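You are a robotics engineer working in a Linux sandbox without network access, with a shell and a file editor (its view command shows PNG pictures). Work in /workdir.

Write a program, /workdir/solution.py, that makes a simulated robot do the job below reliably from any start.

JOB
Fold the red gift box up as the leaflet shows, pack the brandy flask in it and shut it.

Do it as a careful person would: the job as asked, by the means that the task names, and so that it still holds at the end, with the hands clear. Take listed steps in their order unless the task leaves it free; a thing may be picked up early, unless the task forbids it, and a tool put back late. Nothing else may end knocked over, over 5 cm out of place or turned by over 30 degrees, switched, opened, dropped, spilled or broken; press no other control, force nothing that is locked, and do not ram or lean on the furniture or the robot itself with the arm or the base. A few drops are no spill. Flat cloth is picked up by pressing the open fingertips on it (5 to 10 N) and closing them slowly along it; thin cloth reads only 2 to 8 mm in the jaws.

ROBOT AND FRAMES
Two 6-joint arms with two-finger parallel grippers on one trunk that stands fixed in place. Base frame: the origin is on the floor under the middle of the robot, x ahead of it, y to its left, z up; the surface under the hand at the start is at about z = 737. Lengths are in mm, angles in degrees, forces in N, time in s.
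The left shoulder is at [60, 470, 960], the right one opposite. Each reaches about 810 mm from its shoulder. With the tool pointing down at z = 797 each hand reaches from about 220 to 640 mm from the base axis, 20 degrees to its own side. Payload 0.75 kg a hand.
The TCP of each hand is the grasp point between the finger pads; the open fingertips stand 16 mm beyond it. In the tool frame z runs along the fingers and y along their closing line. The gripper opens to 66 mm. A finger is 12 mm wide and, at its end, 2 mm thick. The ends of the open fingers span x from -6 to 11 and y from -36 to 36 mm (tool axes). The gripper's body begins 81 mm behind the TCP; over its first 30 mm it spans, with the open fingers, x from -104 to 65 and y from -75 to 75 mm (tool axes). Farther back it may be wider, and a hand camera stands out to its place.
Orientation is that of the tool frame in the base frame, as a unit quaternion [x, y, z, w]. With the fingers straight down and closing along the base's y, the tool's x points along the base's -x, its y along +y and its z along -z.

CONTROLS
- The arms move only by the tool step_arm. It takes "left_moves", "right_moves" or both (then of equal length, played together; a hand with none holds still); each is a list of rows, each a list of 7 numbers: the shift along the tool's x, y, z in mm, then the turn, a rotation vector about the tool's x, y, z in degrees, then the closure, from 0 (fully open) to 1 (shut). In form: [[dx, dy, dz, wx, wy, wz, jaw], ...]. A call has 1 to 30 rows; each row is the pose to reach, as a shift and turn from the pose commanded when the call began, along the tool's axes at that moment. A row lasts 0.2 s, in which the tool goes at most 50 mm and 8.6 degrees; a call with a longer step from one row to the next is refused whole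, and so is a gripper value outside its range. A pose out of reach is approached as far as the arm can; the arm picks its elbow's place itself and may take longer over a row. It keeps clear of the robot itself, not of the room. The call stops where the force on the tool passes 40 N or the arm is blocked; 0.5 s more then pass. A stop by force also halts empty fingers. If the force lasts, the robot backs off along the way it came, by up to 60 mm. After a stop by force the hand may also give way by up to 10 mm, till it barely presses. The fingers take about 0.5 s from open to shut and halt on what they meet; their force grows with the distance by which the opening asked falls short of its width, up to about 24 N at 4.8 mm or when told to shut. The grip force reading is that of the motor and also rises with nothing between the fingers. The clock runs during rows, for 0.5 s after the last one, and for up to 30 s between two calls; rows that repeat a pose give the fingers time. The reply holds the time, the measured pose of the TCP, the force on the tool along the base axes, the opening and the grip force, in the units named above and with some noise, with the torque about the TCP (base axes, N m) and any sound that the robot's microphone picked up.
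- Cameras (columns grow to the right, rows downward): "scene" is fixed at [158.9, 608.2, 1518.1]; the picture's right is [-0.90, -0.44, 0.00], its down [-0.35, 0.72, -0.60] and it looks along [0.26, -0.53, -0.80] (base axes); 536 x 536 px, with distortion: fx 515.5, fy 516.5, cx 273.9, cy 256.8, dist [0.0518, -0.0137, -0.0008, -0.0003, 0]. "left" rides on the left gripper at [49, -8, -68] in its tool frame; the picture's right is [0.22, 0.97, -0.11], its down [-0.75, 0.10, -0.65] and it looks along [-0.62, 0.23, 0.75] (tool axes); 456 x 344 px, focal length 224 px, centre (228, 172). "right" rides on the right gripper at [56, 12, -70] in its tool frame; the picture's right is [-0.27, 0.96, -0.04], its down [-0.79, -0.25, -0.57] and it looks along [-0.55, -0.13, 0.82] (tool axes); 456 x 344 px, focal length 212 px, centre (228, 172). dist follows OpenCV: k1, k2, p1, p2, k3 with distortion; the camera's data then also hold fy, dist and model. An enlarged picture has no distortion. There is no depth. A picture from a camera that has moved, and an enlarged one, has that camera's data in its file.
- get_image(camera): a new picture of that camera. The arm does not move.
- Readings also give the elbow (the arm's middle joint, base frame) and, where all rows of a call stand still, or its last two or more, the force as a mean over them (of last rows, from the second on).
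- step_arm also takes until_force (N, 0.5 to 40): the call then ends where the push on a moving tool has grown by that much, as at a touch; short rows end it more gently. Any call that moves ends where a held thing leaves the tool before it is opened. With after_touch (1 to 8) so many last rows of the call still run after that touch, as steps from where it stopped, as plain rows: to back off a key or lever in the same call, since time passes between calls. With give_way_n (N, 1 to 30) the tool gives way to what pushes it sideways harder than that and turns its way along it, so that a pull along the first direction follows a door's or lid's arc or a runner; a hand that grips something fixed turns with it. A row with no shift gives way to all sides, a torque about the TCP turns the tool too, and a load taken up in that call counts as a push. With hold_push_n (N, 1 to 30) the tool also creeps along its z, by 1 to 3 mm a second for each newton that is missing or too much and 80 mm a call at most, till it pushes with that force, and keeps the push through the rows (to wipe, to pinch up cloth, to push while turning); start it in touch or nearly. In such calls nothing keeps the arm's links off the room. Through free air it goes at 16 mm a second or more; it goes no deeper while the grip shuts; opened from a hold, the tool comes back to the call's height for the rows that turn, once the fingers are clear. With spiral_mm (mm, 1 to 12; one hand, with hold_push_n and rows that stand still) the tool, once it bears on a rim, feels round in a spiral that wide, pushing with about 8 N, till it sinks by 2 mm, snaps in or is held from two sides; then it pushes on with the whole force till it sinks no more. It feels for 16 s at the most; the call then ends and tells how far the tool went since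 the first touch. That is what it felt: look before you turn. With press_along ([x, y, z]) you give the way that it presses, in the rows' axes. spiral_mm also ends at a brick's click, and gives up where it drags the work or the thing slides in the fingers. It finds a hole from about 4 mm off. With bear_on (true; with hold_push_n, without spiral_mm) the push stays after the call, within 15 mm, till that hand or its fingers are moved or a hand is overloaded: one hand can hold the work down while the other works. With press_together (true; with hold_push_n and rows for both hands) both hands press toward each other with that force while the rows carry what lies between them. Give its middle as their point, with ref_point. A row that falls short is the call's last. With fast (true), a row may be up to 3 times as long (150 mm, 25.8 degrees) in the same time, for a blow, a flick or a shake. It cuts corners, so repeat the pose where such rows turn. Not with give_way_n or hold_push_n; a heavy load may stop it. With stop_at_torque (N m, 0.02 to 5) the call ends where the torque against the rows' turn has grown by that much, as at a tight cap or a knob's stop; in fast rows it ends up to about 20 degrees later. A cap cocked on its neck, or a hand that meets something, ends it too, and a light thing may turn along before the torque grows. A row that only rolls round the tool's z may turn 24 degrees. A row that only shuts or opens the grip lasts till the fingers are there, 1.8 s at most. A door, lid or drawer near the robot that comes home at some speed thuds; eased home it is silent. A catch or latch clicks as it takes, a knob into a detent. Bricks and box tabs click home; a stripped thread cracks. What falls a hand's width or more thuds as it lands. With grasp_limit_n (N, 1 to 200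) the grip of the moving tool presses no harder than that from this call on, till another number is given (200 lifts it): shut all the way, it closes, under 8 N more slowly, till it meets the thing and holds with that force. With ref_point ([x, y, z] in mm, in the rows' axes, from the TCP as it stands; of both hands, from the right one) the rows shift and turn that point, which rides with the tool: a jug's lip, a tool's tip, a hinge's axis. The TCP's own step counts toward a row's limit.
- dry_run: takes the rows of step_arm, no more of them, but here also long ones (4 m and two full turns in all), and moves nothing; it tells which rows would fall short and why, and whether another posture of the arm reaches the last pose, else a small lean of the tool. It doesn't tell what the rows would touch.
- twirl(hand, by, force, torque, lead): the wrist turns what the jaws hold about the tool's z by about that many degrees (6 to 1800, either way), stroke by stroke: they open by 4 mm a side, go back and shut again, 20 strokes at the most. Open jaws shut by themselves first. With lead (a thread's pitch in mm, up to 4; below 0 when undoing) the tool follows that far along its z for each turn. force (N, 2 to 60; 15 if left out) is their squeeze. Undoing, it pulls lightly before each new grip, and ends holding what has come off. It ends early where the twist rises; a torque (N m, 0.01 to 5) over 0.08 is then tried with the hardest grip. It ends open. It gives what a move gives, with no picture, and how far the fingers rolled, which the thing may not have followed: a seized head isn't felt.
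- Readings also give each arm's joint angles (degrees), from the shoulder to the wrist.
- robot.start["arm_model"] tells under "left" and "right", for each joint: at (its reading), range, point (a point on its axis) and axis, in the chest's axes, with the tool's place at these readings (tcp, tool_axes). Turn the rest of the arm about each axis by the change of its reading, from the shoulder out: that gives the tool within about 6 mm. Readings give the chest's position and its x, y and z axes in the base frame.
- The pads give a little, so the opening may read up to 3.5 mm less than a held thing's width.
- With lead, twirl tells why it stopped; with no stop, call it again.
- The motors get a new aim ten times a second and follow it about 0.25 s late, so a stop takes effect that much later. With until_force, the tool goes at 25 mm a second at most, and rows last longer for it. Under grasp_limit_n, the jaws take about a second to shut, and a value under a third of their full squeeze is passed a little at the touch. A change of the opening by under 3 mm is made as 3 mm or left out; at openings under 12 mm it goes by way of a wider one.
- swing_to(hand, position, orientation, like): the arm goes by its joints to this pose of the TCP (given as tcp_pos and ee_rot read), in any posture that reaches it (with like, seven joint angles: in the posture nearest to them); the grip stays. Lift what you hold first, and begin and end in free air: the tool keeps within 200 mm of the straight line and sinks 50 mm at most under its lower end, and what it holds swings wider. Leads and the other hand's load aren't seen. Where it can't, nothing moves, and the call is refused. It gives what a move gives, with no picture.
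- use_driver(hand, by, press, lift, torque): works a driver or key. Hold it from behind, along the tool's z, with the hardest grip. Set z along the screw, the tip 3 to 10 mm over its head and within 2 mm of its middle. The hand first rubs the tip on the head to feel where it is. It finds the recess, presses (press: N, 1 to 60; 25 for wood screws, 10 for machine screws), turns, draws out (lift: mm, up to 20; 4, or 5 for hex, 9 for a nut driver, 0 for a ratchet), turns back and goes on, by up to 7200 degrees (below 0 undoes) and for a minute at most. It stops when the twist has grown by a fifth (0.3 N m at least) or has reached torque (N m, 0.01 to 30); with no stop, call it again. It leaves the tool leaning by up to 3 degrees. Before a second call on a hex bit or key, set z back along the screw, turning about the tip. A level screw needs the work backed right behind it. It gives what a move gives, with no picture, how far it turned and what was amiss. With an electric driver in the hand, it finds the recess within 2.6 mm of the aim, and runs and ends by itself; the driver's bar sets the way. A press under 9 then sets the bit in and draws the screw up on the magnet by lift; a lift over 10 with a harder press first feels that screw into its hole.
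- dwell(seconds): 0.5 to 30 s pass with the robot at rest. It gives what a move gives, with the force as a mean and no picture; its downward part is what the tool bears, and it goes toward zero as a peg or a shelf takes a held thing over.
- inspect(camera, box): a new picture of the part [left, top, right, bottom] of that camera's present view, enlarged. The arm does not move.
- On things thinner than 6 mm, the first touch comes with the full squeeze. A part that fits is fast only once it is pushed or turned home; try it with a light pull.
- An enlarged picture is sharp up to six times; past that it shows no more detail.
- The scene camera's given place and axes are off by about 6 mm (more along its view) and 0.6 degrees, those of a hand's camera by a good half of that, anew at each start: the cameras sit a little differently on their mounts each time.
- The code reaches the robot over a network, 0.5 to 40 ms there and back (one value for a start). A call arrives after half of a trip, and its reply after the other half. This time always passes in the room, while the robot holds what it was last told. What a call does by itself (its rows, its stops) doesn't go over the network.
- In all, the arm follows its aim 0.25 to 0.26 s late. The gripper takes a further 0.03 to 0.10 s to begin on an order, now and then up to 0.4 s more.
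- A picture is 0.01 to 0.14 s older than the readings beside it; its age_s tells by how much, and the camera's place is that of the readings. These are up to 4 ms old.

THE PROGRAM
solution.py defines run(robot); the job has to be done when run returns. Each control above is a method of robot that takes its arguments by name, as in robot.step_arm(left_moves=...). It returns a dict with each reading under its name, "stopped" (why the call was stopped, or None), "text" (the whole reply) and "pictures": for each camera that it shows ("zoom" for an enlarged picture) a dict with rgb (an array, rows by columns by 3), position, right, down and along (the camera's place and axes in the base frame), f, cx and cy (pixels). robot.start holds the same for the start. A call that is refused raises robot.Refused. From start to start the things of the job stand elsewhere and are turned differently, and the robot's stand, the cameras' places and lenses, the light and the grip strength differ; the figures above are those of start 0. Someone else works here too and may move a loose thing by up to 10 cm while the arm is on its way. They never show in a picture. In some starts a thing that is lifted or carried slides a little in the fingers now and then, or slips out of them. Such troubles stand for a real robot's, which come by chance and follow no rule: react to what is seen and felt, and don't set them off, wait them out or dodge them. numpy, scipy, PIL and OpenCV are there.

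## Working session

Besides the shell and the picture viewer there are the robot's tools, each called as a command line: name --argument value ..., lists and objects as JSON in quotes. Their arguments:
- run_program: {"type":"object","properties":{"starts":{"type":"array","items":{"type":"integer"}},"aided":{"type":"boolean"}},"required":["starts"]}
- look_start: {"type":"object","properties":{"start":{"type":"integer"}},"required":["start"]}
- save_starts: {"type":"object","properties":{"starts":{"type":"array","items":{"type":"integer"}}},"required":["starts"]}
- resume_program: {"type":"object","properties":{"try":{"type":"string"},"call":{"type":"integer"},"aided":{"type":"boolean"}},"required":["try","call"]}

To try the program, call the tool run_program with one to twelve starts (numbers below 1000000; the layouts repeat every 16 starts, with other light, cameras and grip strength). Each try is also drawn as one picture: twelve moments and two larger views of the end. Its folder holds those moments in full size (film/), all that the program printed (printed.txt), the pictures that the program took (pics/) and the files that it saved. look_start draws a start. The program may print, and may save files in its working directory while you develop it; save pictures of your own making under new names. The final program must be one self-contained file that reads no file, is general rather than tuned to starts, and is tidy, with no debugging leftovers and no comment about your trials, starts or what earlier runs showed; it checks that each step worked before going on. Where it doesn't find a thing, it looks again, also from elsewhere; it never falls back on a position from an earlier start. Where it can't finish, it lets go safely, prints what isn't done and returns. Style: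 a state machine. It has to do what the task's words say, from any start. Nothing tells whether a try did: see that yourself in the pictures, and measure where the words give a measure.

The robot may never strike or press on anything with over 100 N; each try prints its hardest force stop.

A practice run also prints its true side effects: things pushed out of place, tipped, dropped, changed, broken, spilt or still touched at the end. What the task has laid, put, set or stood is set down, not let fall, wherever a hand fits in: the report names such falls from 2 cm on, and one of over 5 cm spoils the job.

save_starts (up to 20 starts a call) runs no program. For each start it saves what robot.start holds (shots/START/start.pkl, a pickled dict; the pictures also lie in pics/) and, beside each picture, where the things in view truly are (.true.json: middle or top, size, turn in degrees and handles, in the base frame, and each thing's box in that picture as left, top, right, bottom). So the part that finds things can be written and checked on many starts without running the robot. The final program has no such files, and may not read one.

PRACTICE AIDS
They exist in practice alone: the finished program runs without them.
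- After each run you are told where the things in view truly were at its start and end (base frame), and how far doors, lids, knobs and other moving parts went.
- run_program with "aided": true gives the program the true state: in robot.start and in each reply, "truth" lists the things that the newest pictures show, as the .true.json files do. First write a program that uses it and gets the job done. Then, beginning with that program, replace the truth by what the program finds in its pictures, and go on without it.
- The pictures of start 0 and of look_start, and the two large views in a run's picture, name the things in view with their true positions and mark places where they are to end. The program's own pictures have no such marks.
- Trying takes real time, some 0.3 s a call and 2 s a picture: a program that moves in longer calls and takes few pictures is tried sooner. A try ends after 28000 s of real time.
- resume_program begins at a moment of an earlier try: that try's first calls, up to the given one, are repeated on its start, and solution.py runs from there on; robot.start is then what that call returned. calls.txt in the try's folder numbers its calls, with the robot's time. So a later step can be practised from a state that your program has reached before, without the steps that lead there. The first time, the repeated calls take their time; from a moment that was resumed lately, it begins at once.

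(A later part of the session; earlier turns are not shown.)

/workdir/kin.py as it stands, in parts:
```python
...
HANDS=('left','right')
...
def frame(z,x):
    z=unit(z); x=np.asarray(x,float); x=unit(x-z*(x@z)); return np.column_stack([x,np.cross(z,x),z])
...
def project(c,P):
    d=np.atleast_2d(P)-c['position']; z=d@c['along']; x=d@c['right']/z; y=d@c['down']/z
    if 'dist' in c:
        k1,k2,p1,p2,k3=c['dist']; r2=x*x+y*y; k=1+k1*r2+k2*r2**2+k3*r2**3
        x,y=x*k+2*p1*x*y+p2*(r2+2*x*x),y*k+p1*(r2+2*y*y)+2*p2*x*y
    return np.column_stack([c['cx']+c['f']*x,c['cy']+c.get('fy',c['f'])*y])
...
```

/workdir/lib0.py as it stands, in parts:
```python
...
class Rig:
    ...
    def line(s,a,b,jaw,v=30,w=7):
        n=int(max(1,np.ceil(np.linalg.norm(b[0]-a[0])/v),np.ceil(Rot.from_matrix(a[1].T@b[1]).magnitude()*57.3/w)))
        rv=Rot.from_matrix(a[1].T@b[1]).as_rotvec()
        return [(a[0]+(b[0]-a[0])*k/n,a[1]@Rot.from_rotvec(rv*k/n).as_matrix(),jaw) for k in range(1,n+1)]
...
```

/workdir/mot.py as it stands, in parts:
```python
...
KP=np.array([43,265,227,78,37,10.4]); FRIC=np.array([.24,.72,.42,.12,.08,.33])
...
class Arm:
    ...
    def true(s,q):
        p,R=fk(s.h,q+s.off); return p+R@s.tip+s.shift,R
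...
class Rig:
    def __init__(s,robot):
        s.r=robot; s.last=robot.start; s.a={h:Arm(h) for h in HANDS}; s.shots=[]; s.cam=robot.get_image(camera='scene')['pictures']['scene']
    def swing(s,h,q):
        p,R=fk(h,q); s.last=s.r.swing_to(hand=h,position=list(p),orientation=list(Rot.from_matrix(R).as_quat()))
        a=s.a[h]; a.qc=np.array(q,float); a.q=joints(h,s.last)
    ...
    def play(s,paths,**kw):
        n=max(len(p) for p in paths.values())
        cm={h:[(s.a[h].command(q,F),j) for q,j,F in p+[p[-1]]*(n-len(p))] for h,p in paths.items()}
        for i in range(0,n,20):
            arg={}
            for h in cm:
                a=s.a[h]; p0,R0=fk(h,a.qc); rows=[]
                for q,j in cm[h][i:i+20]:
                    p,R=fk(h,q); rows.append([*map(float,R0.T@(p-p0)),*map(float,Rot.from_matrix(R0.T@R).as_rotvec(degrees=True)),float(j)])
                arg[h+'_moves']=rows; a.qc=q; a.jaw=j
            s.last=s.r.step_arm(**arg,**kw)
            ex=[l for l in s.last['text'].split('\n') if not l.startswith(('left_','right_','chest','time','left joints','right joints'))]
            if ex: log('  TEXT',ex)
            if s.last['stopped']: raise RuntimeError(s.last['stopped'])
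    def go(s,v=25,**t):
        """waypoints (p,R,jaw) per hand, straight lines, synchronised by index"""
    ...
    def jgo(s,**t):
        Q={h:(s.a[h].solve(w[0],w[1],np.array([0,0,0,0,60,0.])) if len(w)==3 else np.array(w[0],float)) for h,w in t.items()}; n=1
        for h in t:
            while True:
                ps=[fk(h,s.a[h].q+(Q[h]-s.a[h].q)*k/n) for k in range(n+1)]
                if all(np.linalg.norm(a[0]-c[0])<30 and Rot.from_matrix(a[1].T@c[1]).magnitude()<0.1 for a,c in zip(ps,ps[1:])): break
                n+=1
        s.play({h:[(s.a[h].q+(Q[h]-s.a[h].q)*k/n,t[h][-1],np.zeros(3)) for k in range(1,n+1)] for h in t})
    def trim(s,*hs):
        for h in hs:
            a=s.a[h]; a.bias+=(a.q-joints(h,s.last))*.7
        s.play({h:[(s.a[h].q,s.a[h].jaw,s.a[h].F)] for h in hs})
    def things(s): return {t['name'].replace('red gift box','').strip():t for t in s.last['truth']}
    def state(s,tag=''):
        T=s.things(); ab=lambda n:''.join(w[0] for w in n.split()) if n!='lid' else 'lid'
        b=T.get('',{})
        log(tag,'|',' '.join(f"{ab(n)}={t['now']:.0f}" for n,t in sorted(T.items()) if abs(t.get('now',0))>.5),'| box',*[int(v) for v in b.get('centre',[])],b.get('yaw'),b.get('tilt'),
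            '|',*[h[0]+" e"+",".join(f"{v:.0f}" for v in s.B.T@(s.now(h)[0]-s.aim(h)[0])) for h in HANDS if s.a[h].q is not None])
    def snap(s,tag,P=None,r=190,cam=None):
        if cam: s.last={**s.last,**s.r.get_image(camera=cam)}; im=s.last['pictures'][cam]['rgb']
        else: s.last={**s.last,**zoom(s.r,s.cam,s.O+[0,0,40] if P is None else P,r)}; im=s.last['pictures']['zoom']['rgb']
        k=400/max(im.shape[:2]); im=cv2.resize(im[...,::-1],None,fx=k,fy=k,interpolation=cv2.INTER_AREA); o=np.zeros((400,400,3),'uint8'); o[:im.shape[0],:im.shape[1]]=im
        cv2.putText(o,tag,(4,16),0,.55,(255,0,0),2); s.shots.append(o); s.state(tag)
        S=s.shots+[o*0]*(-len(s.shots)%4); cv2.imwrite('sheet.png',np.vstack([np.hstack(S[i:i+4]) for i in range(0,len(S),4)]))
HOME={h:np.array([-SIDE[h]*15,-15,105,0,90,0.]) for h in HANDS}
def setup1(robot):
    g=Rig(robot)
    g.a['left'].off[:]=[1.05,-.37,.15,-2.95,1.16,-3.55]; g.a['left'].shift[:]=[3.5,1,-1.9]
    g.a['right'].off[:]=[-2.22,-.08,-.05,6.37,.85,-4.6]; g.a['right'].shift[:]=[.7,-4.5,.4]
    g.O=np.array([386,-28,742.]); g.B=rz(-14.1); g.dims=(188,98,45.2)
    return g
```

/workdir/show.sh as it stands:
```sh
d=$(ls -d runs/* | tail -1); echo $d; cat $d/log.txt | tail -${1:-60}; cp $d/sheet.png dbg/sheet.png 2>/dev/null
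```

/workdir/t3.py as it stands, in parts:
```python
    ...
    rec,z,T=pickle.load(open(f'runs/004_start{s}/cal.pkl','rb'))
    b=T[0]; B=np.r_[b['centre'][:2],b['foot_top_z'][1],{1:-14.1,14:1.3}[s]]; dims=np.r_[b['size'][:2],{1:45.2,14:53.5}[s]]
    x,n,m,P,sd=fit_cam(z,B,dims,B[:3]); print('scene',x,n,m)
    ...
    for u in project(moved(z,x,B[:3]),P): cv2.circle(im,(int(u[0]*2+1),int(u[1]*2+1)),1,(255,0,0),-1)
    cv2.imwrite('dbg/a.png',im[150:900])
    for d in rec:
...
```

```bash
cd /workdir; sh show.sh
```

```text
runs/007_start8
cam z680 16 [243. 150. 680.]  meet the robot's body
cam z710 16 [243. 150. 710.]  meet the robot's body
cam z745 17 [236. 150. 745.]  meet the robot's body
cam z780 21 [198. 150. 780.]  meet the robot's body
cam z810 22 [191. 150. 810.]  meet the robot's body
cam z840 free every row is in reach
rail z680 15 [254. 150. 680.]  meet the robot's body
rail z710 15 [254. 150. 710.]  meet the robot's body
rail z745 15 [253. 150. 745.]  meet the robot's body
rail z780 17 [237. 150. 780.]  meet the robot's body
rail z810 18 [223. 150. 810.]  meet the robot's body
rail z840 free every row is in reach
d405 z680 10 [292. 150. 680.]  meet the robot's body
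d405 z710 11 [288. 150. 710.]  meet the robot's body
d405 z745 21 [205. 150. 745.]  meet the robot's body
d405 z780 21 [200. 150. 780.]  meet the robot's body
d405 z810 22 [189. 150. 810.]  meet the robot's body
d405 z840 free every row is in reach
cam tilt15 24 [266. 150. 745.]  meet the robot's body
rail tilt15 23 [280. 150. 745.]  meet the robot's body
cam tilt30 22 [283. 150. 745.]  meet the robot's body
rail tilt30 21 [300. 150. 745.]  meet the robot's body
cam tilt45 18 [324. 150. 745.]  meet the robot's body
rail tilt45 18 [324. 150. 745.]  meet the robot's body
top 21 [130. 150. 837.]  meet the robot's body
side45 20 [242.  50. 745.]  meet the robot's body
[347.  -50.7 847.8]
hands rail-rail 23 [350.  39. 850.] uld meet the other arm
hands cam-rail 23 [350.  38. 850.] uld meet the other arm
hands tilt45-rail 27 [350. -56. 850.] uld meet the other arm
[350.3 -49.9 849.3]
hands tip-tip free every row is in reach
```

```bash
cd /workdir
sed -i "s/if ex: log('  TEXT',ex)/if ex: log('  TEXT',ex)\n            if 'out of reach' in s.last['text']: raise RuntimeError('short')/" mot.py
sed -i 's/Rl=F(\[.55,-.2,-1\],\[0,1,0\])/Rl=F([.45,-.25,-1],[-1,0,0])/' exp.py; cat kin.py mot.py exp.py > solution.py
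```

```text
(no output)
```

run_program --starts '[1]' --aided true

```text
start 1: the program ran to its end; ended at 10 s after 35 calls; force stops 0; side effects: none; picture: runs/008_start1/film.png
truly, at the start (base frame, mm): red gift box middle [386.0, -28.0, 744.0], turned -104.0 degrees; brandy flask middle [417.0, -240.0, 755.0], turned -163.0 degrees; red gift box inside top [390.0, -29.0, 745.0], turned -104.0 degrees; red gift box left front ear middle [345.0, 97.0, 744.0], turned to -0.0 degrees (shut 90.0, open 0.0); red gift box left outer wall middle [414.0, 85.0, 744.0], turned to -0.0 degrees (shut 90.0, open 0.0); red gift box left wall top middle [420.0, 110.0, 744.0], turned to 0.0 degrees (shut 90.0, open 0.0); red gift box left inner wall middle [426.0, 134.0, 744.0], turned to 0.0 degrees (shut 90.0, open 0.0); red gift box front wall middle [317.0, -11.0, 744.0], turned to 0.0 degrees (shut 90.0, open 0.0); red gift box left back ear middle [481.0, 63.0, 744.0], turned to 0.0 degrees (shut 90.0, open 0.0); red gift box back wall middle [456.0, -46.0, 744.0], turned to -0.0 degrees (shut 90.0, open 0.0); red gift box left lid wing middle [548.0, 33.0, 744.0], turned to 0.0 degrees (shut 90.0, open 0.0); red gift box right inner wall middle [346.0, -191.0, 744.0], turned to 0.0 degrees (shut 90.0, open 0.0); red gift box right front ear middle [291.0, -120.0, 744.0], turned to -0.0 degrees (shut 90.0, open 0.0); red gift box right back ear middle [427.0, -154.0, 744.0], turned to 0.0 degrees (shut 90.0, open 0.0); red gift box right wall top middle [352.0, -167.0, 744.0], turned to 0.0 degrees (shut 90.0, open 0.0); red gift box right outer wall middle [358.0, -142.0, 744.0], turned to -0.0 degrees (shut 90.0, open 0.0)
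truly, at the end (base frame, mm): red gift box middle [386.0, -28.0, 744.0], turned -104.0 degrees; brandy flask middle [417.0, -240.0, 755.0], turned -163.0 degrees; red gift box inside top [390.0, -29.0, 745.0], turned -104.0 degrees; red gift box right outer wall middle [358.0, -142.0, 744.0], turned to -0.0 degrees (shut 90.0, open 0.0); red gift box front wall middle [317.0, -11.0, 744.0], turned to 0.0 degrees (shut 90.0, open 0.0); red gift box back wall middle [456.0, -46.0, 744.0], turned to -0.0 degrees (shut 90.0, open 0.0); red gift box right front ear middle [291.0, -120.0, 744.0], turned to -0.0 degrees (shut 90.0, open 0.0); red gift box right wall top middle [352.0, -167.0, 744.0], turned to 0.0 degrees (shut 90.0, open 0.0); red gift box right back ear middle [427.0, -154.0, 744.0], turned to 0.0 degrees (shut 90.0, open 0.0); red gift box right inner wall middle [346.0, -191.0, 744.0], turned to 0.0 degrees (shut 90.0, open 0.0); red gift box lid middle [523.0, -62.0, 744.0], turned to -0.0 degrees (shut 90.0, open 0.0); red gift box right lid wing middle [500.0, -158.0, 744.0], turned to 0.0 degrees (shut 90.0, open 0.0); red gift box left outer wall middle [414.0, 85.0, 744.0], turned to -0.0 degrees (shut 90.0, open 0.0); red gift box left front ear middle [345.0, 97.0, 744.0], turned to -0.0 degrees (shut 90.0, open 0.0); red gift box left back ear middle [481.0, 63.0, 744.0], turned to 0.0 degrees (shut 90.0, open 0.0); red gift box left wall top middle [420.0, 110.0, 744.0], turned to 0.0 degrees (shut 90.0, open 0.0)
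truly, parts that move: red gift box left front ear turns from 90 (shut) to 0 (open) degrees: -0 at the start, -0 to -0 on the way, -0 at the end; red gift box left outer wall turns from 90 (shut) to 0 (open) degrees: -0 at the start, -0 to -0 on the way, -0 at the end; red gift box left wall top turns from 90 (shut) to 0 (open) degrees: 0 at the start, 0 to 0 on the way, 0 at the end; red gift box left inner wall turns from 90 (shut) to 0 (open) degrees: 0 at the start, 0 to 0 on the way, 0 at the end; red gift box front wall turns from 90 (shut) to 0 (open) degrees: 0 at the start, 0 to 0 on the way, 0 at the end; red gift box left back ear turns from 90 (shut) to 0 (open) degrees: 0 at the start, 0 to 0 on the way, 0 at the end; red gift box back wall turns from 90 (shut) to 0 (open) degrees: -0 at the start, -0 to -0 on the way, -0 at the end; red gift box left lid wing turns from 90 (shut) to 0 (open) degrees: 0 at the start, 0 to 0 on the way, 0 at the end
```

```bash
cd /workdir; sh show.sh
```

```text
runs/008_start1
cam z680 16 [243. 150. 680.]  meet the robot's body
cam z710 16 [243. 150. 710.]  meet the robot's body
cam z745 17 [235. 150. 745.]  meet the robot's body
cam z780 21 [198. 150. 780.]  meet the robot's body
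cam z810 22 [191. 150. 810.]  meet the robot's body
cam z840 free every row is in reach
rail z680 15 [254. 150. 680.]  meet the robot's body
rail z710 15 [254. 150. 710.]  meet the robot's body
rail z745 15 [253. 150. 745.]  meet the robot's body
rail z780 17 [237. 150. 780.]  meet the robot's body
rail z810 18 [223. 150. 810.]  meet the robot's body
rail z840 free every row is in reach
d405 z680 10 [292. 150. 680.]  meet the robot's body
d405 z710 11 [288. 150. 710.]  meet the robot's body
d405 z745 21 [205. 150. 745.]  meet the robot's body
d405 z780 21 [200. 150. 780.]  meet the robot's body
d405 z810 22 [189. 150. 810.]  meet the robot's body
d405 z840 free every row is in reach
cam tilt15 24 [266. 150. 745.]  meet the robot's body
rail tilt15 23 [280. 150. 745.]  meet the robot's body
cam tilt30 22 [283. 150. 745.]  meet the robot's body
rail tilt30 21 [300. 150. 745.]  meet the robot's body
cam tilt45 18 [324. 150. 745.]  meet the robot's body
rail tilt45 18 [325. 150. 745.]  meet the robot's body
top 21 [130. 150. 837.]  meet the robot's body
side45 20 [242.  50. 745.]  meet the robot's body
[348.1 -50.9 849.3]
hands rail-rail 23 [350.  39. 850.] uld meet the other arm
hands cam-rail 23 [350.  38. 850.] uld meet the other arm
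hands tilt45-rail 27 [350. -56. 850.] uld meet the other arm
[348.8 -50.5 849.8]
hands tip-tip free every row is in reach
```

View /workdir/dbg/sheet.png

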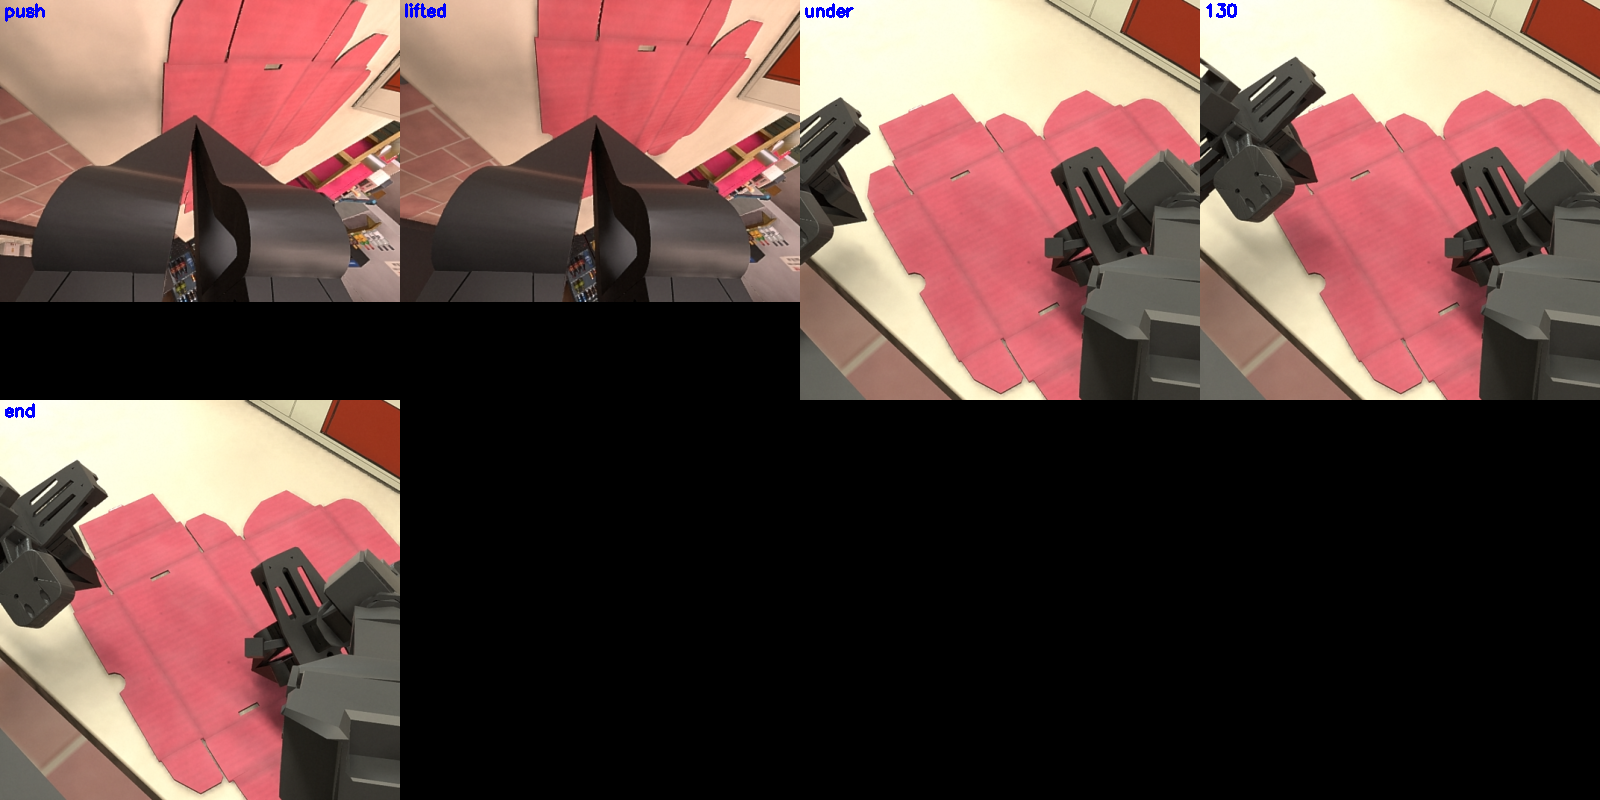

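```bash
cd /workdir; sed -n '/^def run(robot)/,$p' runs/006_start1/solution.py > exp.py
sed -i 's/Rl=F(\[.55,-.2,-1\],\[0,1,0\])/Rl=F([.45,-.25,-1],[-1,0,0])/' exp.py; grep -c "45,-.25" exp.py; cat kin.py mot.py exp.py > solution.py; sed -i 's/^d=/rm -f dbg\/sheet.png; d=/' show.sh
```

```text
1
```

run_program --starts '[1]' --aided true

```text
start 1: the program ran to its end; ended at 96 s after 33 calls; force stops 0; side effects: gift box is still touched; picture: runs/009_start1/film.png
truly, at the start (base frame, mm): red gift box middle [386.0, -28.0, 744.0], turned -104.0 degrees; brandy flask middle [417.0, -240.0, 755.0], turned -163.0 degrees; red gift box inside top [390.0, -29.0, 745.0], turned -104.0 degrees; red gift box left front ear middle [345.0, 97.0, 744.0], turned to -0.0 degrees (shut 90.0, open 0.0); red gift box left outer wall middle [414.0, 85.0, 744.0], turned to -0.0 degrees (shut 90.0, open 0.0); red gift box left wall top middle [420.0, 110.0, 744.0], turned to 0.0 degrees (shut 90.0, open 0.0); red gift box left inner wall middle [426.0, 134.0, 744.0], turned to 0.0 degrees (shut 90.0, open 0.0); red gift box front wall middle [317.0, -11.0, 744.0], turned to 0.0 degrees (shut 90.0, open 0.0); red gift box left back ear middle [481.0, 63.0, 744.0], turned to 0.0 degrees (shut 90.0, open 0.0); red gift box back wall middle [456.0, -46.0, 744.0], turned to -0.0 degrees (shut 90.0, open 0.0); red gift box left lid wing middle [548.0, 33.0, 744.0], turned to 0.0 degrees (shut 90.0, open 0.0); red gift box right inner wall middle [346.0, -191.0, 744.0], turned to 0.0 degrees (shut 90.0, open 0.0); red gift box right front ear middle [291.0, -120.0, 744.0], turned to -0.0 degrees (shut 90.0, open 0.0); red gift box right back ear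 middle [427.0, -154.0, 744.0], turned to 0.0 degrees (shut 90.0, open 0.0); red gift box right wall top middle [352.0, -167.0, 744.0], turned to 0.0 degrees (shut 90.0, open 0.0); red gift box right outer wall middle [358.0, -142.0, 744.0], turned to -0.0 degrees (shut 90.0, open 0.0)
truly, at the end (base frame, mm): red gift box middle [390.0, -26.0, 744.0], turned -105.0 degrees; brandy flask middle [417.0, -240.0, 755.0], turned -163.0 degrees; red gift box inside top [394.0, -27.0, 745.0], turned -105.0 degrees; red gift box right back ear middle [429.0, -152.0, 744.0], turned to 0.0 degrees (shut 90.0, open 0.0); red gift box right outer wall middle [360.0, -138.0, 744.0], turned to 0.0 degrees (shut 90.0, open 0.0); red gift box front wall middle [321.0, -7.0, 744.0], turned to -0.0 degrees (shut 90.0, open 0.0); red gift box back wall middle [460.0, -44.0, 744.0], turned to 0.0 degrees (shut 90.0, open 0.0); red gift box left front ear middle [352.0, 101.0, 744.0], turned to 0.0 degrees (shut 90.0, open 0.0); red gift box right wall top middle [353.0, -163.0, 744.0], turned to -0.0 degrees (shut 90.0, open 0.0); red gift box left outer wall middle [421.0, 87.0, 744.0], turned to 0.0 degrees (shut 90.0, open 0.0); red gift box right inner wall middle [347.0, -187.0, 744.0], turned to -0.0 degrees (shut 90.0, open 0.0); red gift box right front ear middle [293.0, -115.0, 744.0], turned to 0.0 degrees (shut 90.0, open 0.0); red gift box right lid wing middle [502.0, -158.0, 744.0], turned to 0.0 degrees (shut 90.0, open 0.0); red gift box left wall top middle [428.0, 112.0, 744.0], turned to -0.0 degrees (shut 90.0, open 0.0); red gift box lid middle [527.0, -63.0, 744.0], turned to -0.0 degrees (shut 90.0, open 0.0); red gift box left inner wall middle [434.0, 136.0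, 744.0], turned to -0.0 degrees (shut 90.0, open 0.0)
truly, parts that move: red gift box left front ear turns from 90 (shut) to 0 (open) degrees: -0 at the start, -0 to -0 on the way, 0 at the end; red gift box left outer wall turns from 90 (shut) to 0 (open) degrees: -0 at the start, -0 to -0 on the way, 0 at the end; red gift box left wall top turns from 90 (shut) to 0 (open) degrees: 0 at the start, 0 to 0 on the way, -0 at the end; red gift box left inner wall turns from 90 (shut) to 0 (open) degrees: 0 at the start, 0 to 0 on the way, -0 at the end; red gift box front wall turns from 90 (shut) to 0 (open) degrees: 0 at the start, 0 to 0 on the way, -0 at the end; red gift box left back ear turns from 90 (shut) to 0 (open) degrees: 0 at the start, 0 to 0 on the way, 0 at the end; red gift box back wall turns from 90 (shut) to 0 (open) degrees: -0 at the start, -0 to -0 on the way, 0 at the end; red gift box left lid wing turns from 90 (shut) to 0 (open) degrees: 0 at the start, 0 to 0 on the way, 0 at the end
```

```bash
cd /workdir; sh show.sh
```

```text
runs/009_start1
down |  | box 388 -26 744 -104.0 0 | l e1,-1,3 r e3,3,1
push |  | box 388 -26 744 -104.0 0 | l e2,-3,2 r e3,3,1
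lift5 |  | box 390 -26 744 -105.0 0 | l e15,8,3 r e3,3,2
lift10 |  | box 390 -26 744 -105.0 0 | l e15,7,3 r e3,3,2
lift20 |  | box 390 -26 744 -105.0 0 | l e14,7,4 r e3,3,2
lift30 |  | box 390 -26 744 -105.0 0 | l e12,7,2 r e3,3,2
lifted |  | box 390 -26 744 -105.0 0 | l e12,7,2 r e3,3,2
rel |  | box 390 -26 744 -105.0 0 | l e2,-2,2 r e3,3,2
under |  | box 390 -26 744 -105.0 0 | l e3,-1,2 r e3,3,2
push45 |  | box 390 -26 744 -105.0 0 | l e3,-2,1 r e3,3,2
  rel |  | box 390 -26 744 -105.0 0 | l e3,-1,1 r e3,3,2
push70 |  | box 390 -26 744 -105.0 0 | l e2,-2,1 r e3,3,2
  rel |  | box 390 -26 744 -105.0 0 | l e3,-1,1 r e3,3,2
push90 |  | box 390 -26 744 -105.0 0 | l e1,-1,2 r e3,3,2
  rel |  | box 390 -26 744 -105.0 0 | l e3,-1,1 r e3,4,2
push110 |  | box 390 -26 744 -105.0 0 | l e1,-2,2 r e3,4,2
  rel |  | box 390 -26 744 -105.0 0 | l e2,-1,2 r e3,4,2
push130 |  | box 390 -26 744 -105.0 0 | l e2,-2,2 r e3,4,2
130 |  | box 390 -26 744 -105.0 0 | l e2,-2,2 r e3,4,2
  rel |  | box 390 -26 744 -105.0 0 | l e3,-2,2 r e3,4,2
push150 |  | box 390 -26 744 -105.0 0 | l e2,-2,2 r e3,4,2
  rel |  | box 390 -26 744 -105.0 0 | l e4,-2,2 r e3,4,2
end |  | box 390 -26 744 -105.0 0 | l e3,-1,2 r e3,4,2
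```

View /workdir/dbg/sheet.png

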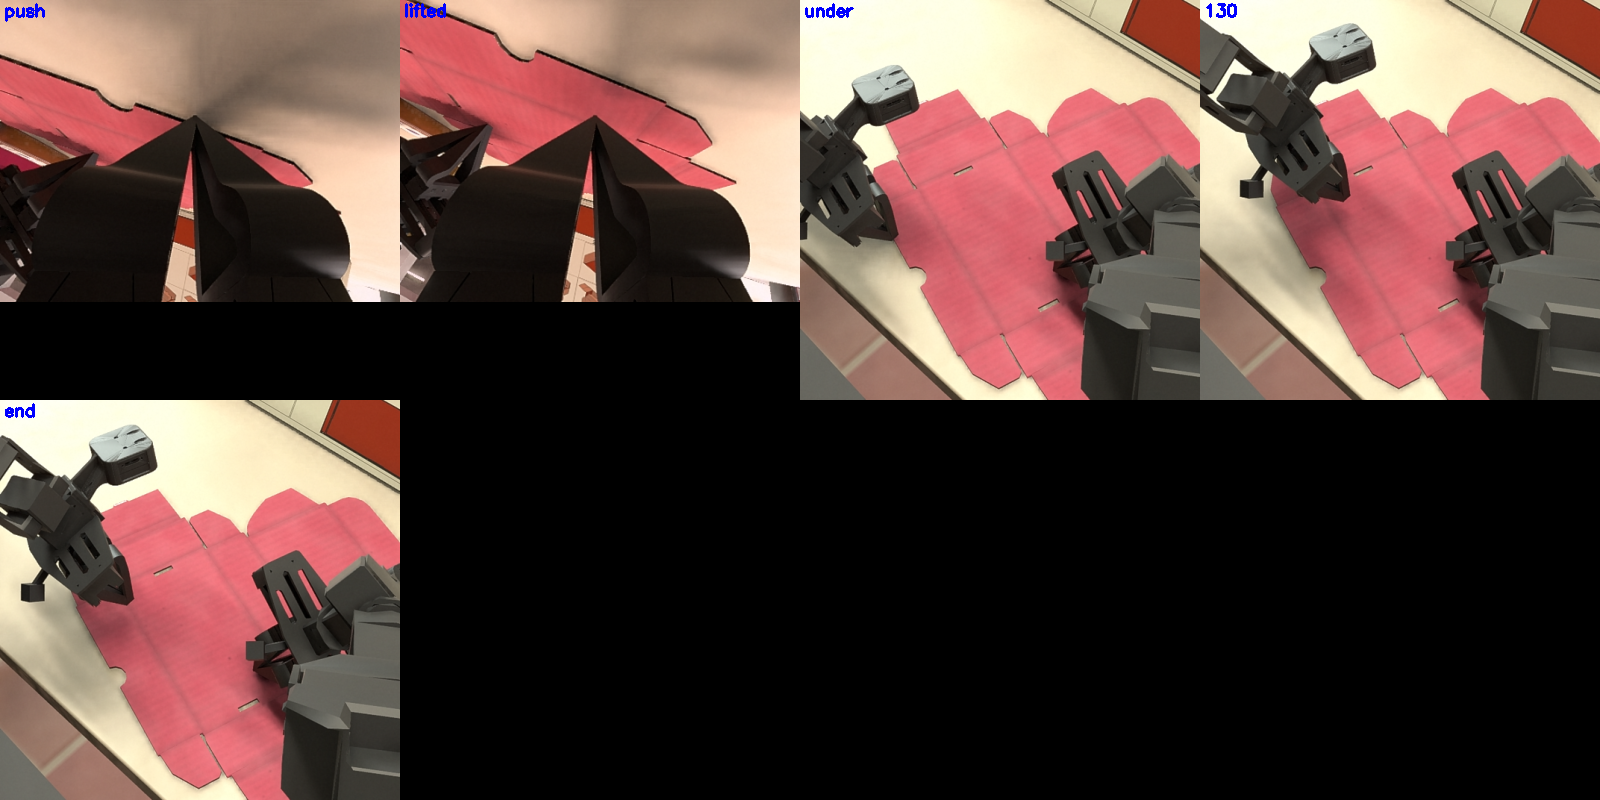

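```bash
cd /workdir; cat > exp.py <<'E'
def run(robot):
    g=setup1(robot); L,W,H=g.dims
    P=lambda *a:g.O+g.B@np.array(a,float); F=lambda z,x:g.B@frame(z,x); V=lambda *a:g.B@np.array(a,float)
    for h in HANDS: g.swing(h,HOME[h])
    Rr=F([0,.5,-1],[-1,0,0]); Rl=F([.35,0,-1],[0,1,0]); c=lambda a:np.cos(np.radians(a)); sn=lambda a:np.sin(np.radians(a))
    E=-W/2-H; Y=70
    o=Rl[:,1]*33*np.sign(Rl[2,1]); Q=lambda *a:P(*a)+o
    g.jgo(right=(P(25,-75,60),Rr,1),left=(Q(E-10,Y,60),Rl,0))
    g.go(right=[(P(25,-75,15),Rr,1)],left=[(Q(E-10,Y,15),Rl,0)],v=10); g.trim(*HANDS)
    g.go(right=[(P(25,-75,4),Rr,1),(P(25,-75,4),Rr,1,V(0,0,-14))],left=[(Q(E-10,Y,1),Rl,0),(Q(E-10,Y,1),Rl,0,V(0,0,-2))],v=5); g.state('down')
    g.O[:2]=g.things()['']['centre'][:2]
    g.go(left=[(Q(E,Y,1),Rl,0,V(0,0,-2)),(Q(E,Y,1),Rl,0,V(5,0,-2))],v=3); g.snap('push',cam='left')
    for a in (5,10,20,30):
        g.go(left=[(Q(-W/2-H*c(a),Y,1+H*sn(a)),Rl,0,V(5*c(a),0,-5*sn(a)))],v=2); g.state(f'lift{a}')
    g.snap('lifted',cam='left')
    g.go(left=[(Q(-W/2-H*c(a),Y,1+H*sn(a)),Rl,0),(Q(E-15,Y,20),Rl,0)],v=4); g.state('rel')
    g.go(left=[(Q(E-15,Y,3),Rl,0),(Q(E+5,Y,3),Rl,0)],v=6); g.snap('under')
    def pt(a,r=32):
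        j=np.clip((a-60)/60,0,1)*0
        return (Q(-W/2-r*c(a)-2*sn(a),Y,1.5+r*sn(a)-2*c(a)),Rl,0)
    cur=15
    for a in (45,70,90,110,130,150):
        g.go(left=[pt(b) for b in np.arange(cur,a+1,5)],v=6); g.state(f'push{a}')
        if a==90: g.last=robot.dwell(seconds=15)
        if a==130: g.snap('130')
        cur=max(15,a-65)
        g.go(left=[pt(b) for b in np.arange(a,cur-1,-5)],v=6); g.state(f'  rel')
    g.last=robot.dwell(seconds=20); g.snap('end')
E
cat kin.py mot.py exp.py > solution.py
```

```text
(no output)
```

run_program --starts '[1]' --aided true

```text
start 1: the program ran to its end; ended at 98 s after 33 calls; force stops 0; side effects: gift box is still touched; picture: runs/010_start1/film.png
truly, at the start (base frame, mm): red gift box middle [386.0, -28.0, 744.0], turned -104.0 degrees; brandy flask middle [417.0, -240.0, 755.0], turned -163.0 degrees; red gift box inside top [390.0, -29.0, 745.0], turned -104.0 degrees; red gift box left front ear middle [345.0, 97.0, 744.0], turned to -0.0 degrees (shut 90.0, open 0.0); red gift box left outer wall middle [414.0, 85.0, 744.0], turned to -0.0 degrees (shut 90.0, open 0.0); red gift box left wall top middle [420.0, 110.0, 744.0], turned to 0.0 degrees (shut 90.0, open 0.0); red gift box left inner wall middle [426.0, 134.0, 744.0], turned to 0.0 degrees (shut 90.0, open 0.0); red gift box front wall middle [317.0, -11.0, 744.0], turned to 0.0 degrees (shut 90.0, open 0.0); red gift box left back ear middle [481.0, 63.0, 744.0], turned to 0.0 degrees (shut 90.0, open 0.0); red gift box back wall middle [456.0, -46.0, 744.0], turned to -0.0 degrees (shut 90.0, open 0.0); red gift box left lid wing middle [548.0, 33.0, 744.0], turned to 0.0 degrees (shut 90.0, open 0.0); red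 gift box right inner wall middle [346.0, -191.0, 744.0], turned to 0.0 degrees (shut 90.0, open 0.0); red gift box right front ear middle [291.0, -120.0, 744.0], turned to -0.0 degrees (shut 90.0, open 0.0); red gift box right back ear middle [427.0, -154.0, 744.0], turned to 0.0 degrees (shut 90.0, open 0.0); red gift box right wall top middle [352.0, -167.0, 744.0], turned to 0.0 degrees (shut 90.0, open 0.0); red gift box right outer wall middle [358.0, -142.0, 744.0], turned to -0.0 degrees (shut 90.0, open 0.0)
truly, at the end (base frame, mm): red gift box middle [394.0, -27.0, 744.0], turned -108.0 degrees; brandy flask middle [417.0, -240.0, 755.0], turned -163.0 degrees; red gift box inside top [397.0, -28.0, 745.0], turned -108.0 degrees; red gift box right outer wall middle [357.0, -138.0, 744.0], turned to 0.0 degrees (shut 90.0, open 0.0); red gift box right back ear middle [426.0, -155.0, 744.0], turned to 0.0 degrees (shut 90.0, open 0.0); red gift box right wall top middle [349.0, -162.0, 744.0], turned to -0.0 degrees (shut 90.0, open 0.0); red gift box left front ear middle [362.0, 102.0, 744.0], turned to 0.0 degrees (shut 90.0, open 0.0); red gift box left outer wall middle [430.0, 84.0, 744.0], turned to -0.0 degrees (shut 90.0, open 0.0); red gift box right inner wall middle [342.0, -186.0, 744.0], turned to -0.0 degrees (shut 90.0, open 0.0); red gift box front wall middle [326.0, -4.0, 744.0], turned to 0.0 degrees (shut 90.0, open 0.0); red gift box back wall middle [462.0, -49.0, 744.0], turned to 0.0 degrees (shut 90.0, open 0.0); red gift box right front ear middle [292.0, -111.0, 744.0], turned to 0.0 degrees (shut 90.0, open 0.0); red gift box left wall top middle [438.0, 109.0, 744.0], turned to -0.0 degrees (shut 90.0, open 0.0); red gift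 box right lid wing middle [498.0, -165.0, 744.0], turned to 0.0 degrees (shut 90.0, open 0.0); red gift box left inner wall middle [446.0, 133.0, 744.0], turned to -0.0 degrees (shut 90.0, open 0.0); red gift box left back ear middle [496.0, 58.0, 744.0], turned to 0.0 degrees (shut 90.0, open 0.0)
truly, parts that move: red gift box left front ear turns from 90 (shut) to 0 (open) degrees: -0 at the start, -0 to -0 on the way, 0 at the end; red gift box left outer wall turns from 90 (shut) to 0 (open) degrees: -0 at the start, -0 to -0 on the way, -0 at the end; red gift box left wall top turns from 90 (shut) to 0 (open) degrees: 0 at the start, 0 to 0 on the way, -0 at the end; red gift box left inner wall turns from 90 (shut) to 0 (open) degrees: 0 at the start, 0 to 0 on the way, -0 at the end; red gift box front wall turns from 90 (shut) to 0 (open) degrees: 0 at the start, 0 to 0 on the way, 0 at the end; red gift box left back ear turns from 90 (shut) to 0 (open) degrees: 0 at the start, 0 to 0 on the way, 0 at the end; red gift box back wall turns from 90 (shut) to 0 (open) degrees: -0 at the start, -0 to -0 on the way, 0 at the end; red gift box left lid wing turns from 90 (shut) to 0 (open) degrees: 0 at the start, 0 to 0 on the way, 0 at the end
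```

```bash
cd /workdir; sh show.sh
```

```text
runs/010_start1
down |  | box 387 -27 744 -104.0 0 | l e-2,2,0 r e-0,0,-1
push |  | box 391 -27 744 -107.0 0 | l e7,5,0 r e0,1,-1
lift5 |  | box 394 -27 744 -108.0 0 | l e17,10,2 r e0,1,-1
lift10 |  | box 394 -27 744 -108.0 0 | l e19,10,3 r e0,1,-1
lift20 |  | box 394 -27 744 -108.0 0 | l e15,11,1 r e0,1,-1
lift30 |  | box 394 -27 744 -108.0 0 | l e13,10,-1 r e0,1,-1
lifted |  | box 394 -27 744 -108.0 0 | l e13,10,-1 r e0,1,-1
rel |  | box 394 -27 744 -108.0 0 | l e0,0,0 r e0,1,-1
under |  | box 394 -27 744 -108.0 0 | l e-0,-0,-0 r e0,1,-1
push45 |  | box 394 -27 744 -108.0 0 | l e0,-1,-1 r e0,1,-1
  rel |  | box 394 -27 744 -108.0 0 | l e1,-0,-1 r e0,1,-1
push70 |  | box 394 -27 744 -108.0 0 | l e-0,-1,-2 r e0,1,-1
  rel |  | box 394 -27 744 -108.0 0 | l e1,1,-1 r e0,1,-1
push90 |  | box 394 -27 744 -108.0 0 | l e-0,-1,0 r e0,1,-1
  rel |  | box 394 -27 744 -108.0 0 | l e1,0,-0 r e0,1,-1
push110 |  | box 394 -27 744 -108.0 0 | l e-0,-1,-1 r e0,1,-1
  rel |  | box 394 -27 744 -108.0 0 | l e-0,0,-2 r e0,1,-1
push130 |  | box 394 -27 744 -108.0 0 | l e-0,-1,-1 r e0,1,-1
130 |  | box 394 -27 744 -108.0 0 | l e-0,-1,-1 r e0,1,-1
  rel |  | box 394 -27 744 -108.0 0 | l e1,-0,-2 r e0,1,-1
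push150 |  | box 394 -27 744 -108.0 0 | l e0,-1,-0 r e0,1,-1
  rel |  | box 394 -27 744 -108.0 0 | l e1,0,-1 r e0,1,-1
end |  | box 394 -27 744 -108.0 0 | l e1,0,-1 r e0,1,-1
```

```bash
cd /workdir
cat > t5.py <<'E'
from kin import *
ims=[]
for i in range(16):
    s=pickle.load(open(f'shots/{i}/start.pkl','rb')); z=json.load(open(f'shots/{i}/pics/000_scene.true.json'))['things'][0]['foot_top_z'][0]
    xs=np.arange(850,50,-2.5); ys=np.arange(550,-450,-2.5); Y,X=np.meshgrid(ys,xs); P=np.stack([X,Y,z+0*X],-1).reshape(-1,3)
    out=np.zeros(X.shape+(3,),'uint8')
    for n in ('left','right','scene'):
        c=s['pictures'][n]; u=project(c,P).reshape(X.shape+(2,)).astype('float32'); w=cv2.remap(c['rgb'][...,::-1].copy(),u[...,0],u[...,1],cv2.INTER_LINEAR)
        m=(w.max(-1)>105)&(((P-c['position'])@c['along']).reshape(X.shape)>0); out[m]=w[m]
    for x in (178,300,400,500,600): cv2.line(out,(0,int((850-x)/2.5)),(400,int((850-x)/2.5)),(255,0,0),1)
    for y in (0,200,-200): cv2.line(out,(int((550-y)/2.5),0),(int((550-y)/2.5),400),(255,0,0) if y else (0,160,0),1)
    cv2.putText(out,str(i),(4,18),0,.7,(0,255,255),2); ims.append(out)
cv2.imwrite('dbg/a.png',np.vstack([np.hstack(ims[i:i+4]) for i in range(0,16,4)]))
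E
python3 t5.py
```

```text
(no output)
```

View /workdir/dbg/a.png

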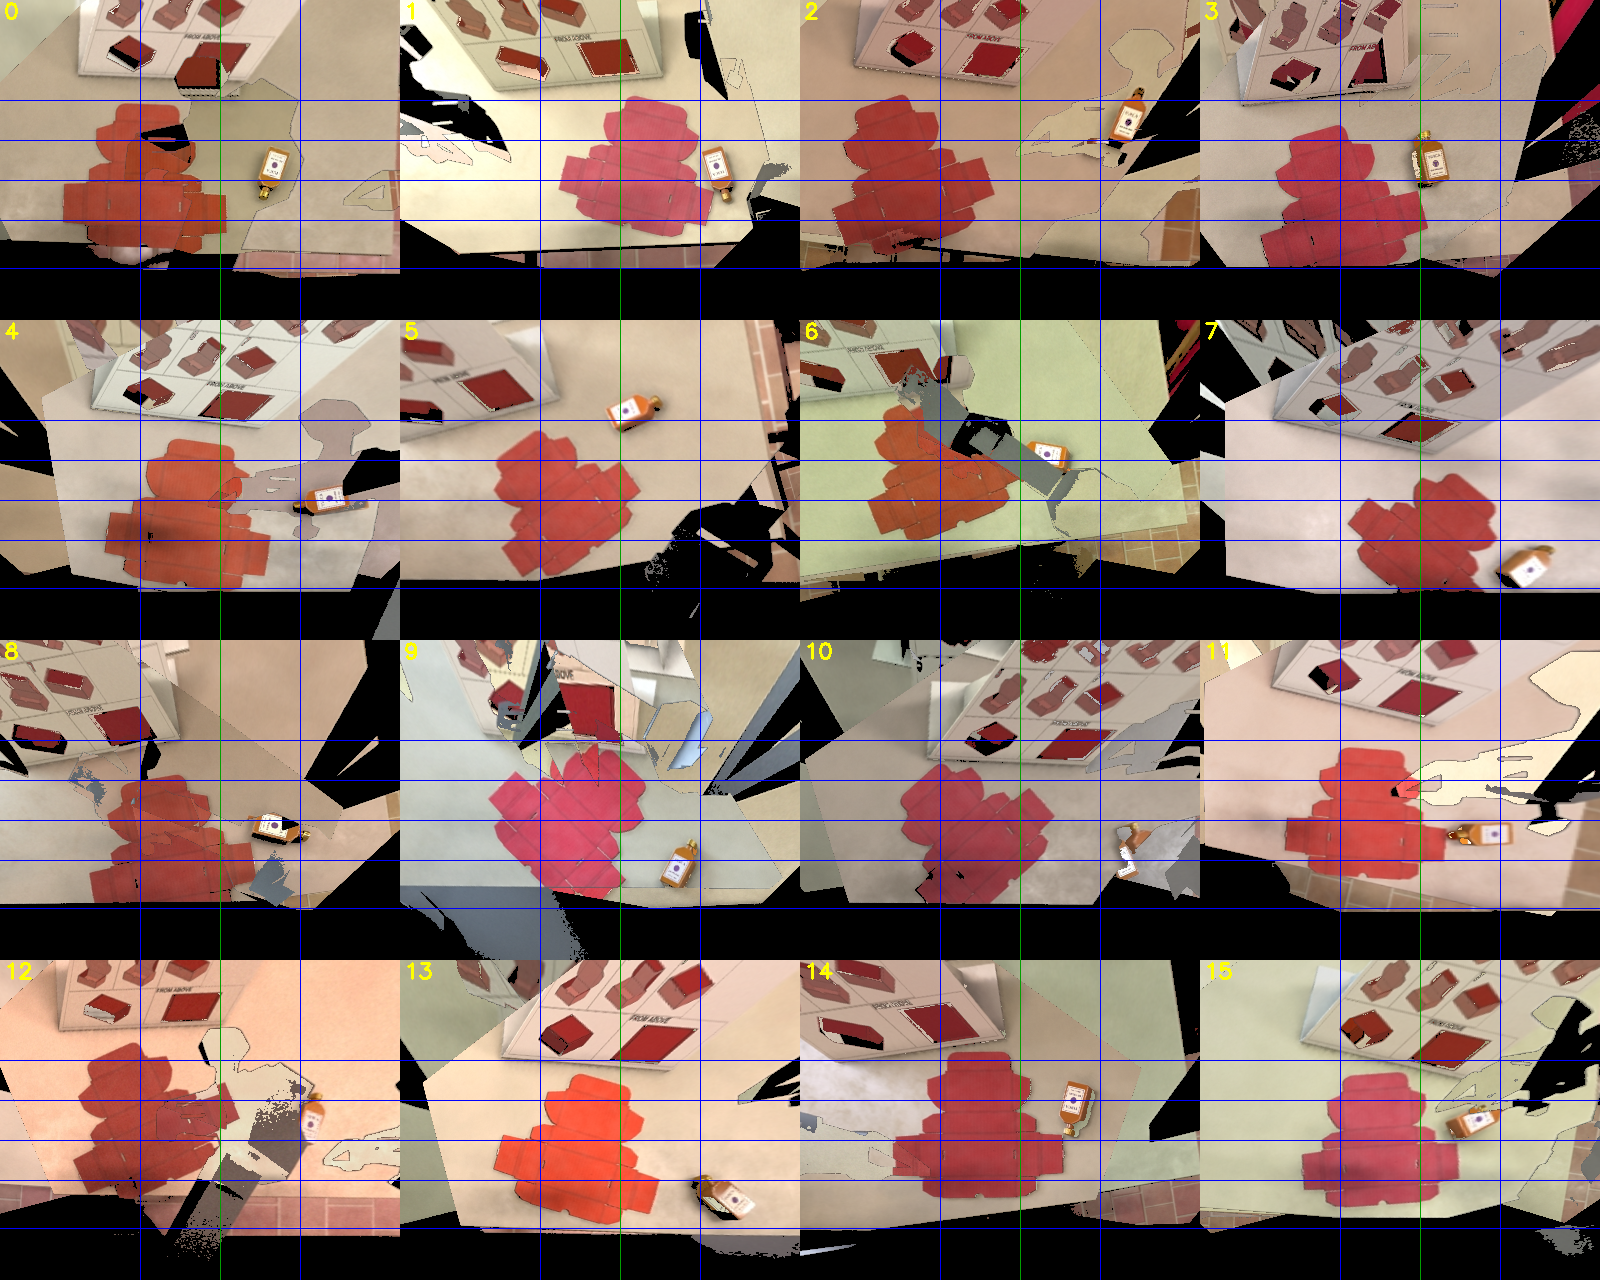

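```bash
cd /workdir
cat > exp.py <<'E'
def run(robot):
    g=setup1(robot); L,W,H=g.dims
    P=lambda *a:g.O+g.B@np.array(a,float); F=lambda z,x:g.B@frame(z,x); V=lambda *a:g.B@np.array(a,float)
    for h in HANDS: g.swing(h,HOME[h])
    c=lambda a:np.cos(np.radians(a)); sn=lambda a:np.sin(np.radians(a))
    E=-W/2-H; Y=45; xi=E+62
    def w(t,gap,f=8,z=3,x=xi,sq=0):
        R=F([-sn(t),0,-c(t)],[0,1,0]); return (P(x-gap/2*c(t),Y,z+gap/2*sn(t)),R,min(1,1-(gap-sq)/66),V(0,0,-f))
    g.jgo(left=w(-2,66,0,60)[:3]); g.go(left=[w(-2,66,0,12)],v=10); g.trim('left')
    g.go(left=[w(-2,66,0),w(-2,66)],v=4); g.snap('down',cam='left')
    g.go(left=[w(-2,62,sq=4)]*3); g.state(f"sq {g.last['left_finger_gap']}")
    for t,gap in ((2,57),(6,56),(10,54),(15,52),(20,48)):
        g.go(left=[w(t,gap+2,sq=2)]*2,v=2); g.state(f"t{t} {g.last['left_finger_gap']}")
    g.snap('lifted',cam='left')
    if g.things()['front wall']['now']<5: return
    for t,gap,x in ((20,35,-W/2+8),(15,20,-W/2+4),(0,8,-W/2+3),(0,0,-W/2)):
        g.go(left=[w(t,gap,f=2,x=x)],v=2); g.state(f"t{t} {g.last['left_finger_gap']}")
    g.snap('up',cam='left')
    def u(t,gap):
        R=F([-sn(t),0,-c(t)],[0,1,0]); return (P(-W/2,Y,1.5)-R[:,2]*(6+gap*.35),R,1-gap/66)
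    for t in (0,15,30,40,0,-20):
        g.go(left=[u(t,0)]*2,v=4); g.state(f"fold{t}")
        t2=t-15 if t>0 else t*.2
        g.go(left=[u(t2,55)]*3,v=4); g.state(f"   rel")
        if t==15: g.last=robot.dwell(seconds=20); g.state('  later')
        g.go(left=[u(t2,0)],v=4)
        if t==15:
            g.go(left=[u(t,0)]); g.last=robot.dwell(seconds=20); g.state('held'); g.go(left=[u(t2,55)]*3,v=4); g.state(f"   rel");g.go(left=[u(t2,0)],v=4)
    g.snap('end')
E
cat kin.py mot.py exp.py > solution.py
```

```text
(no output)
```

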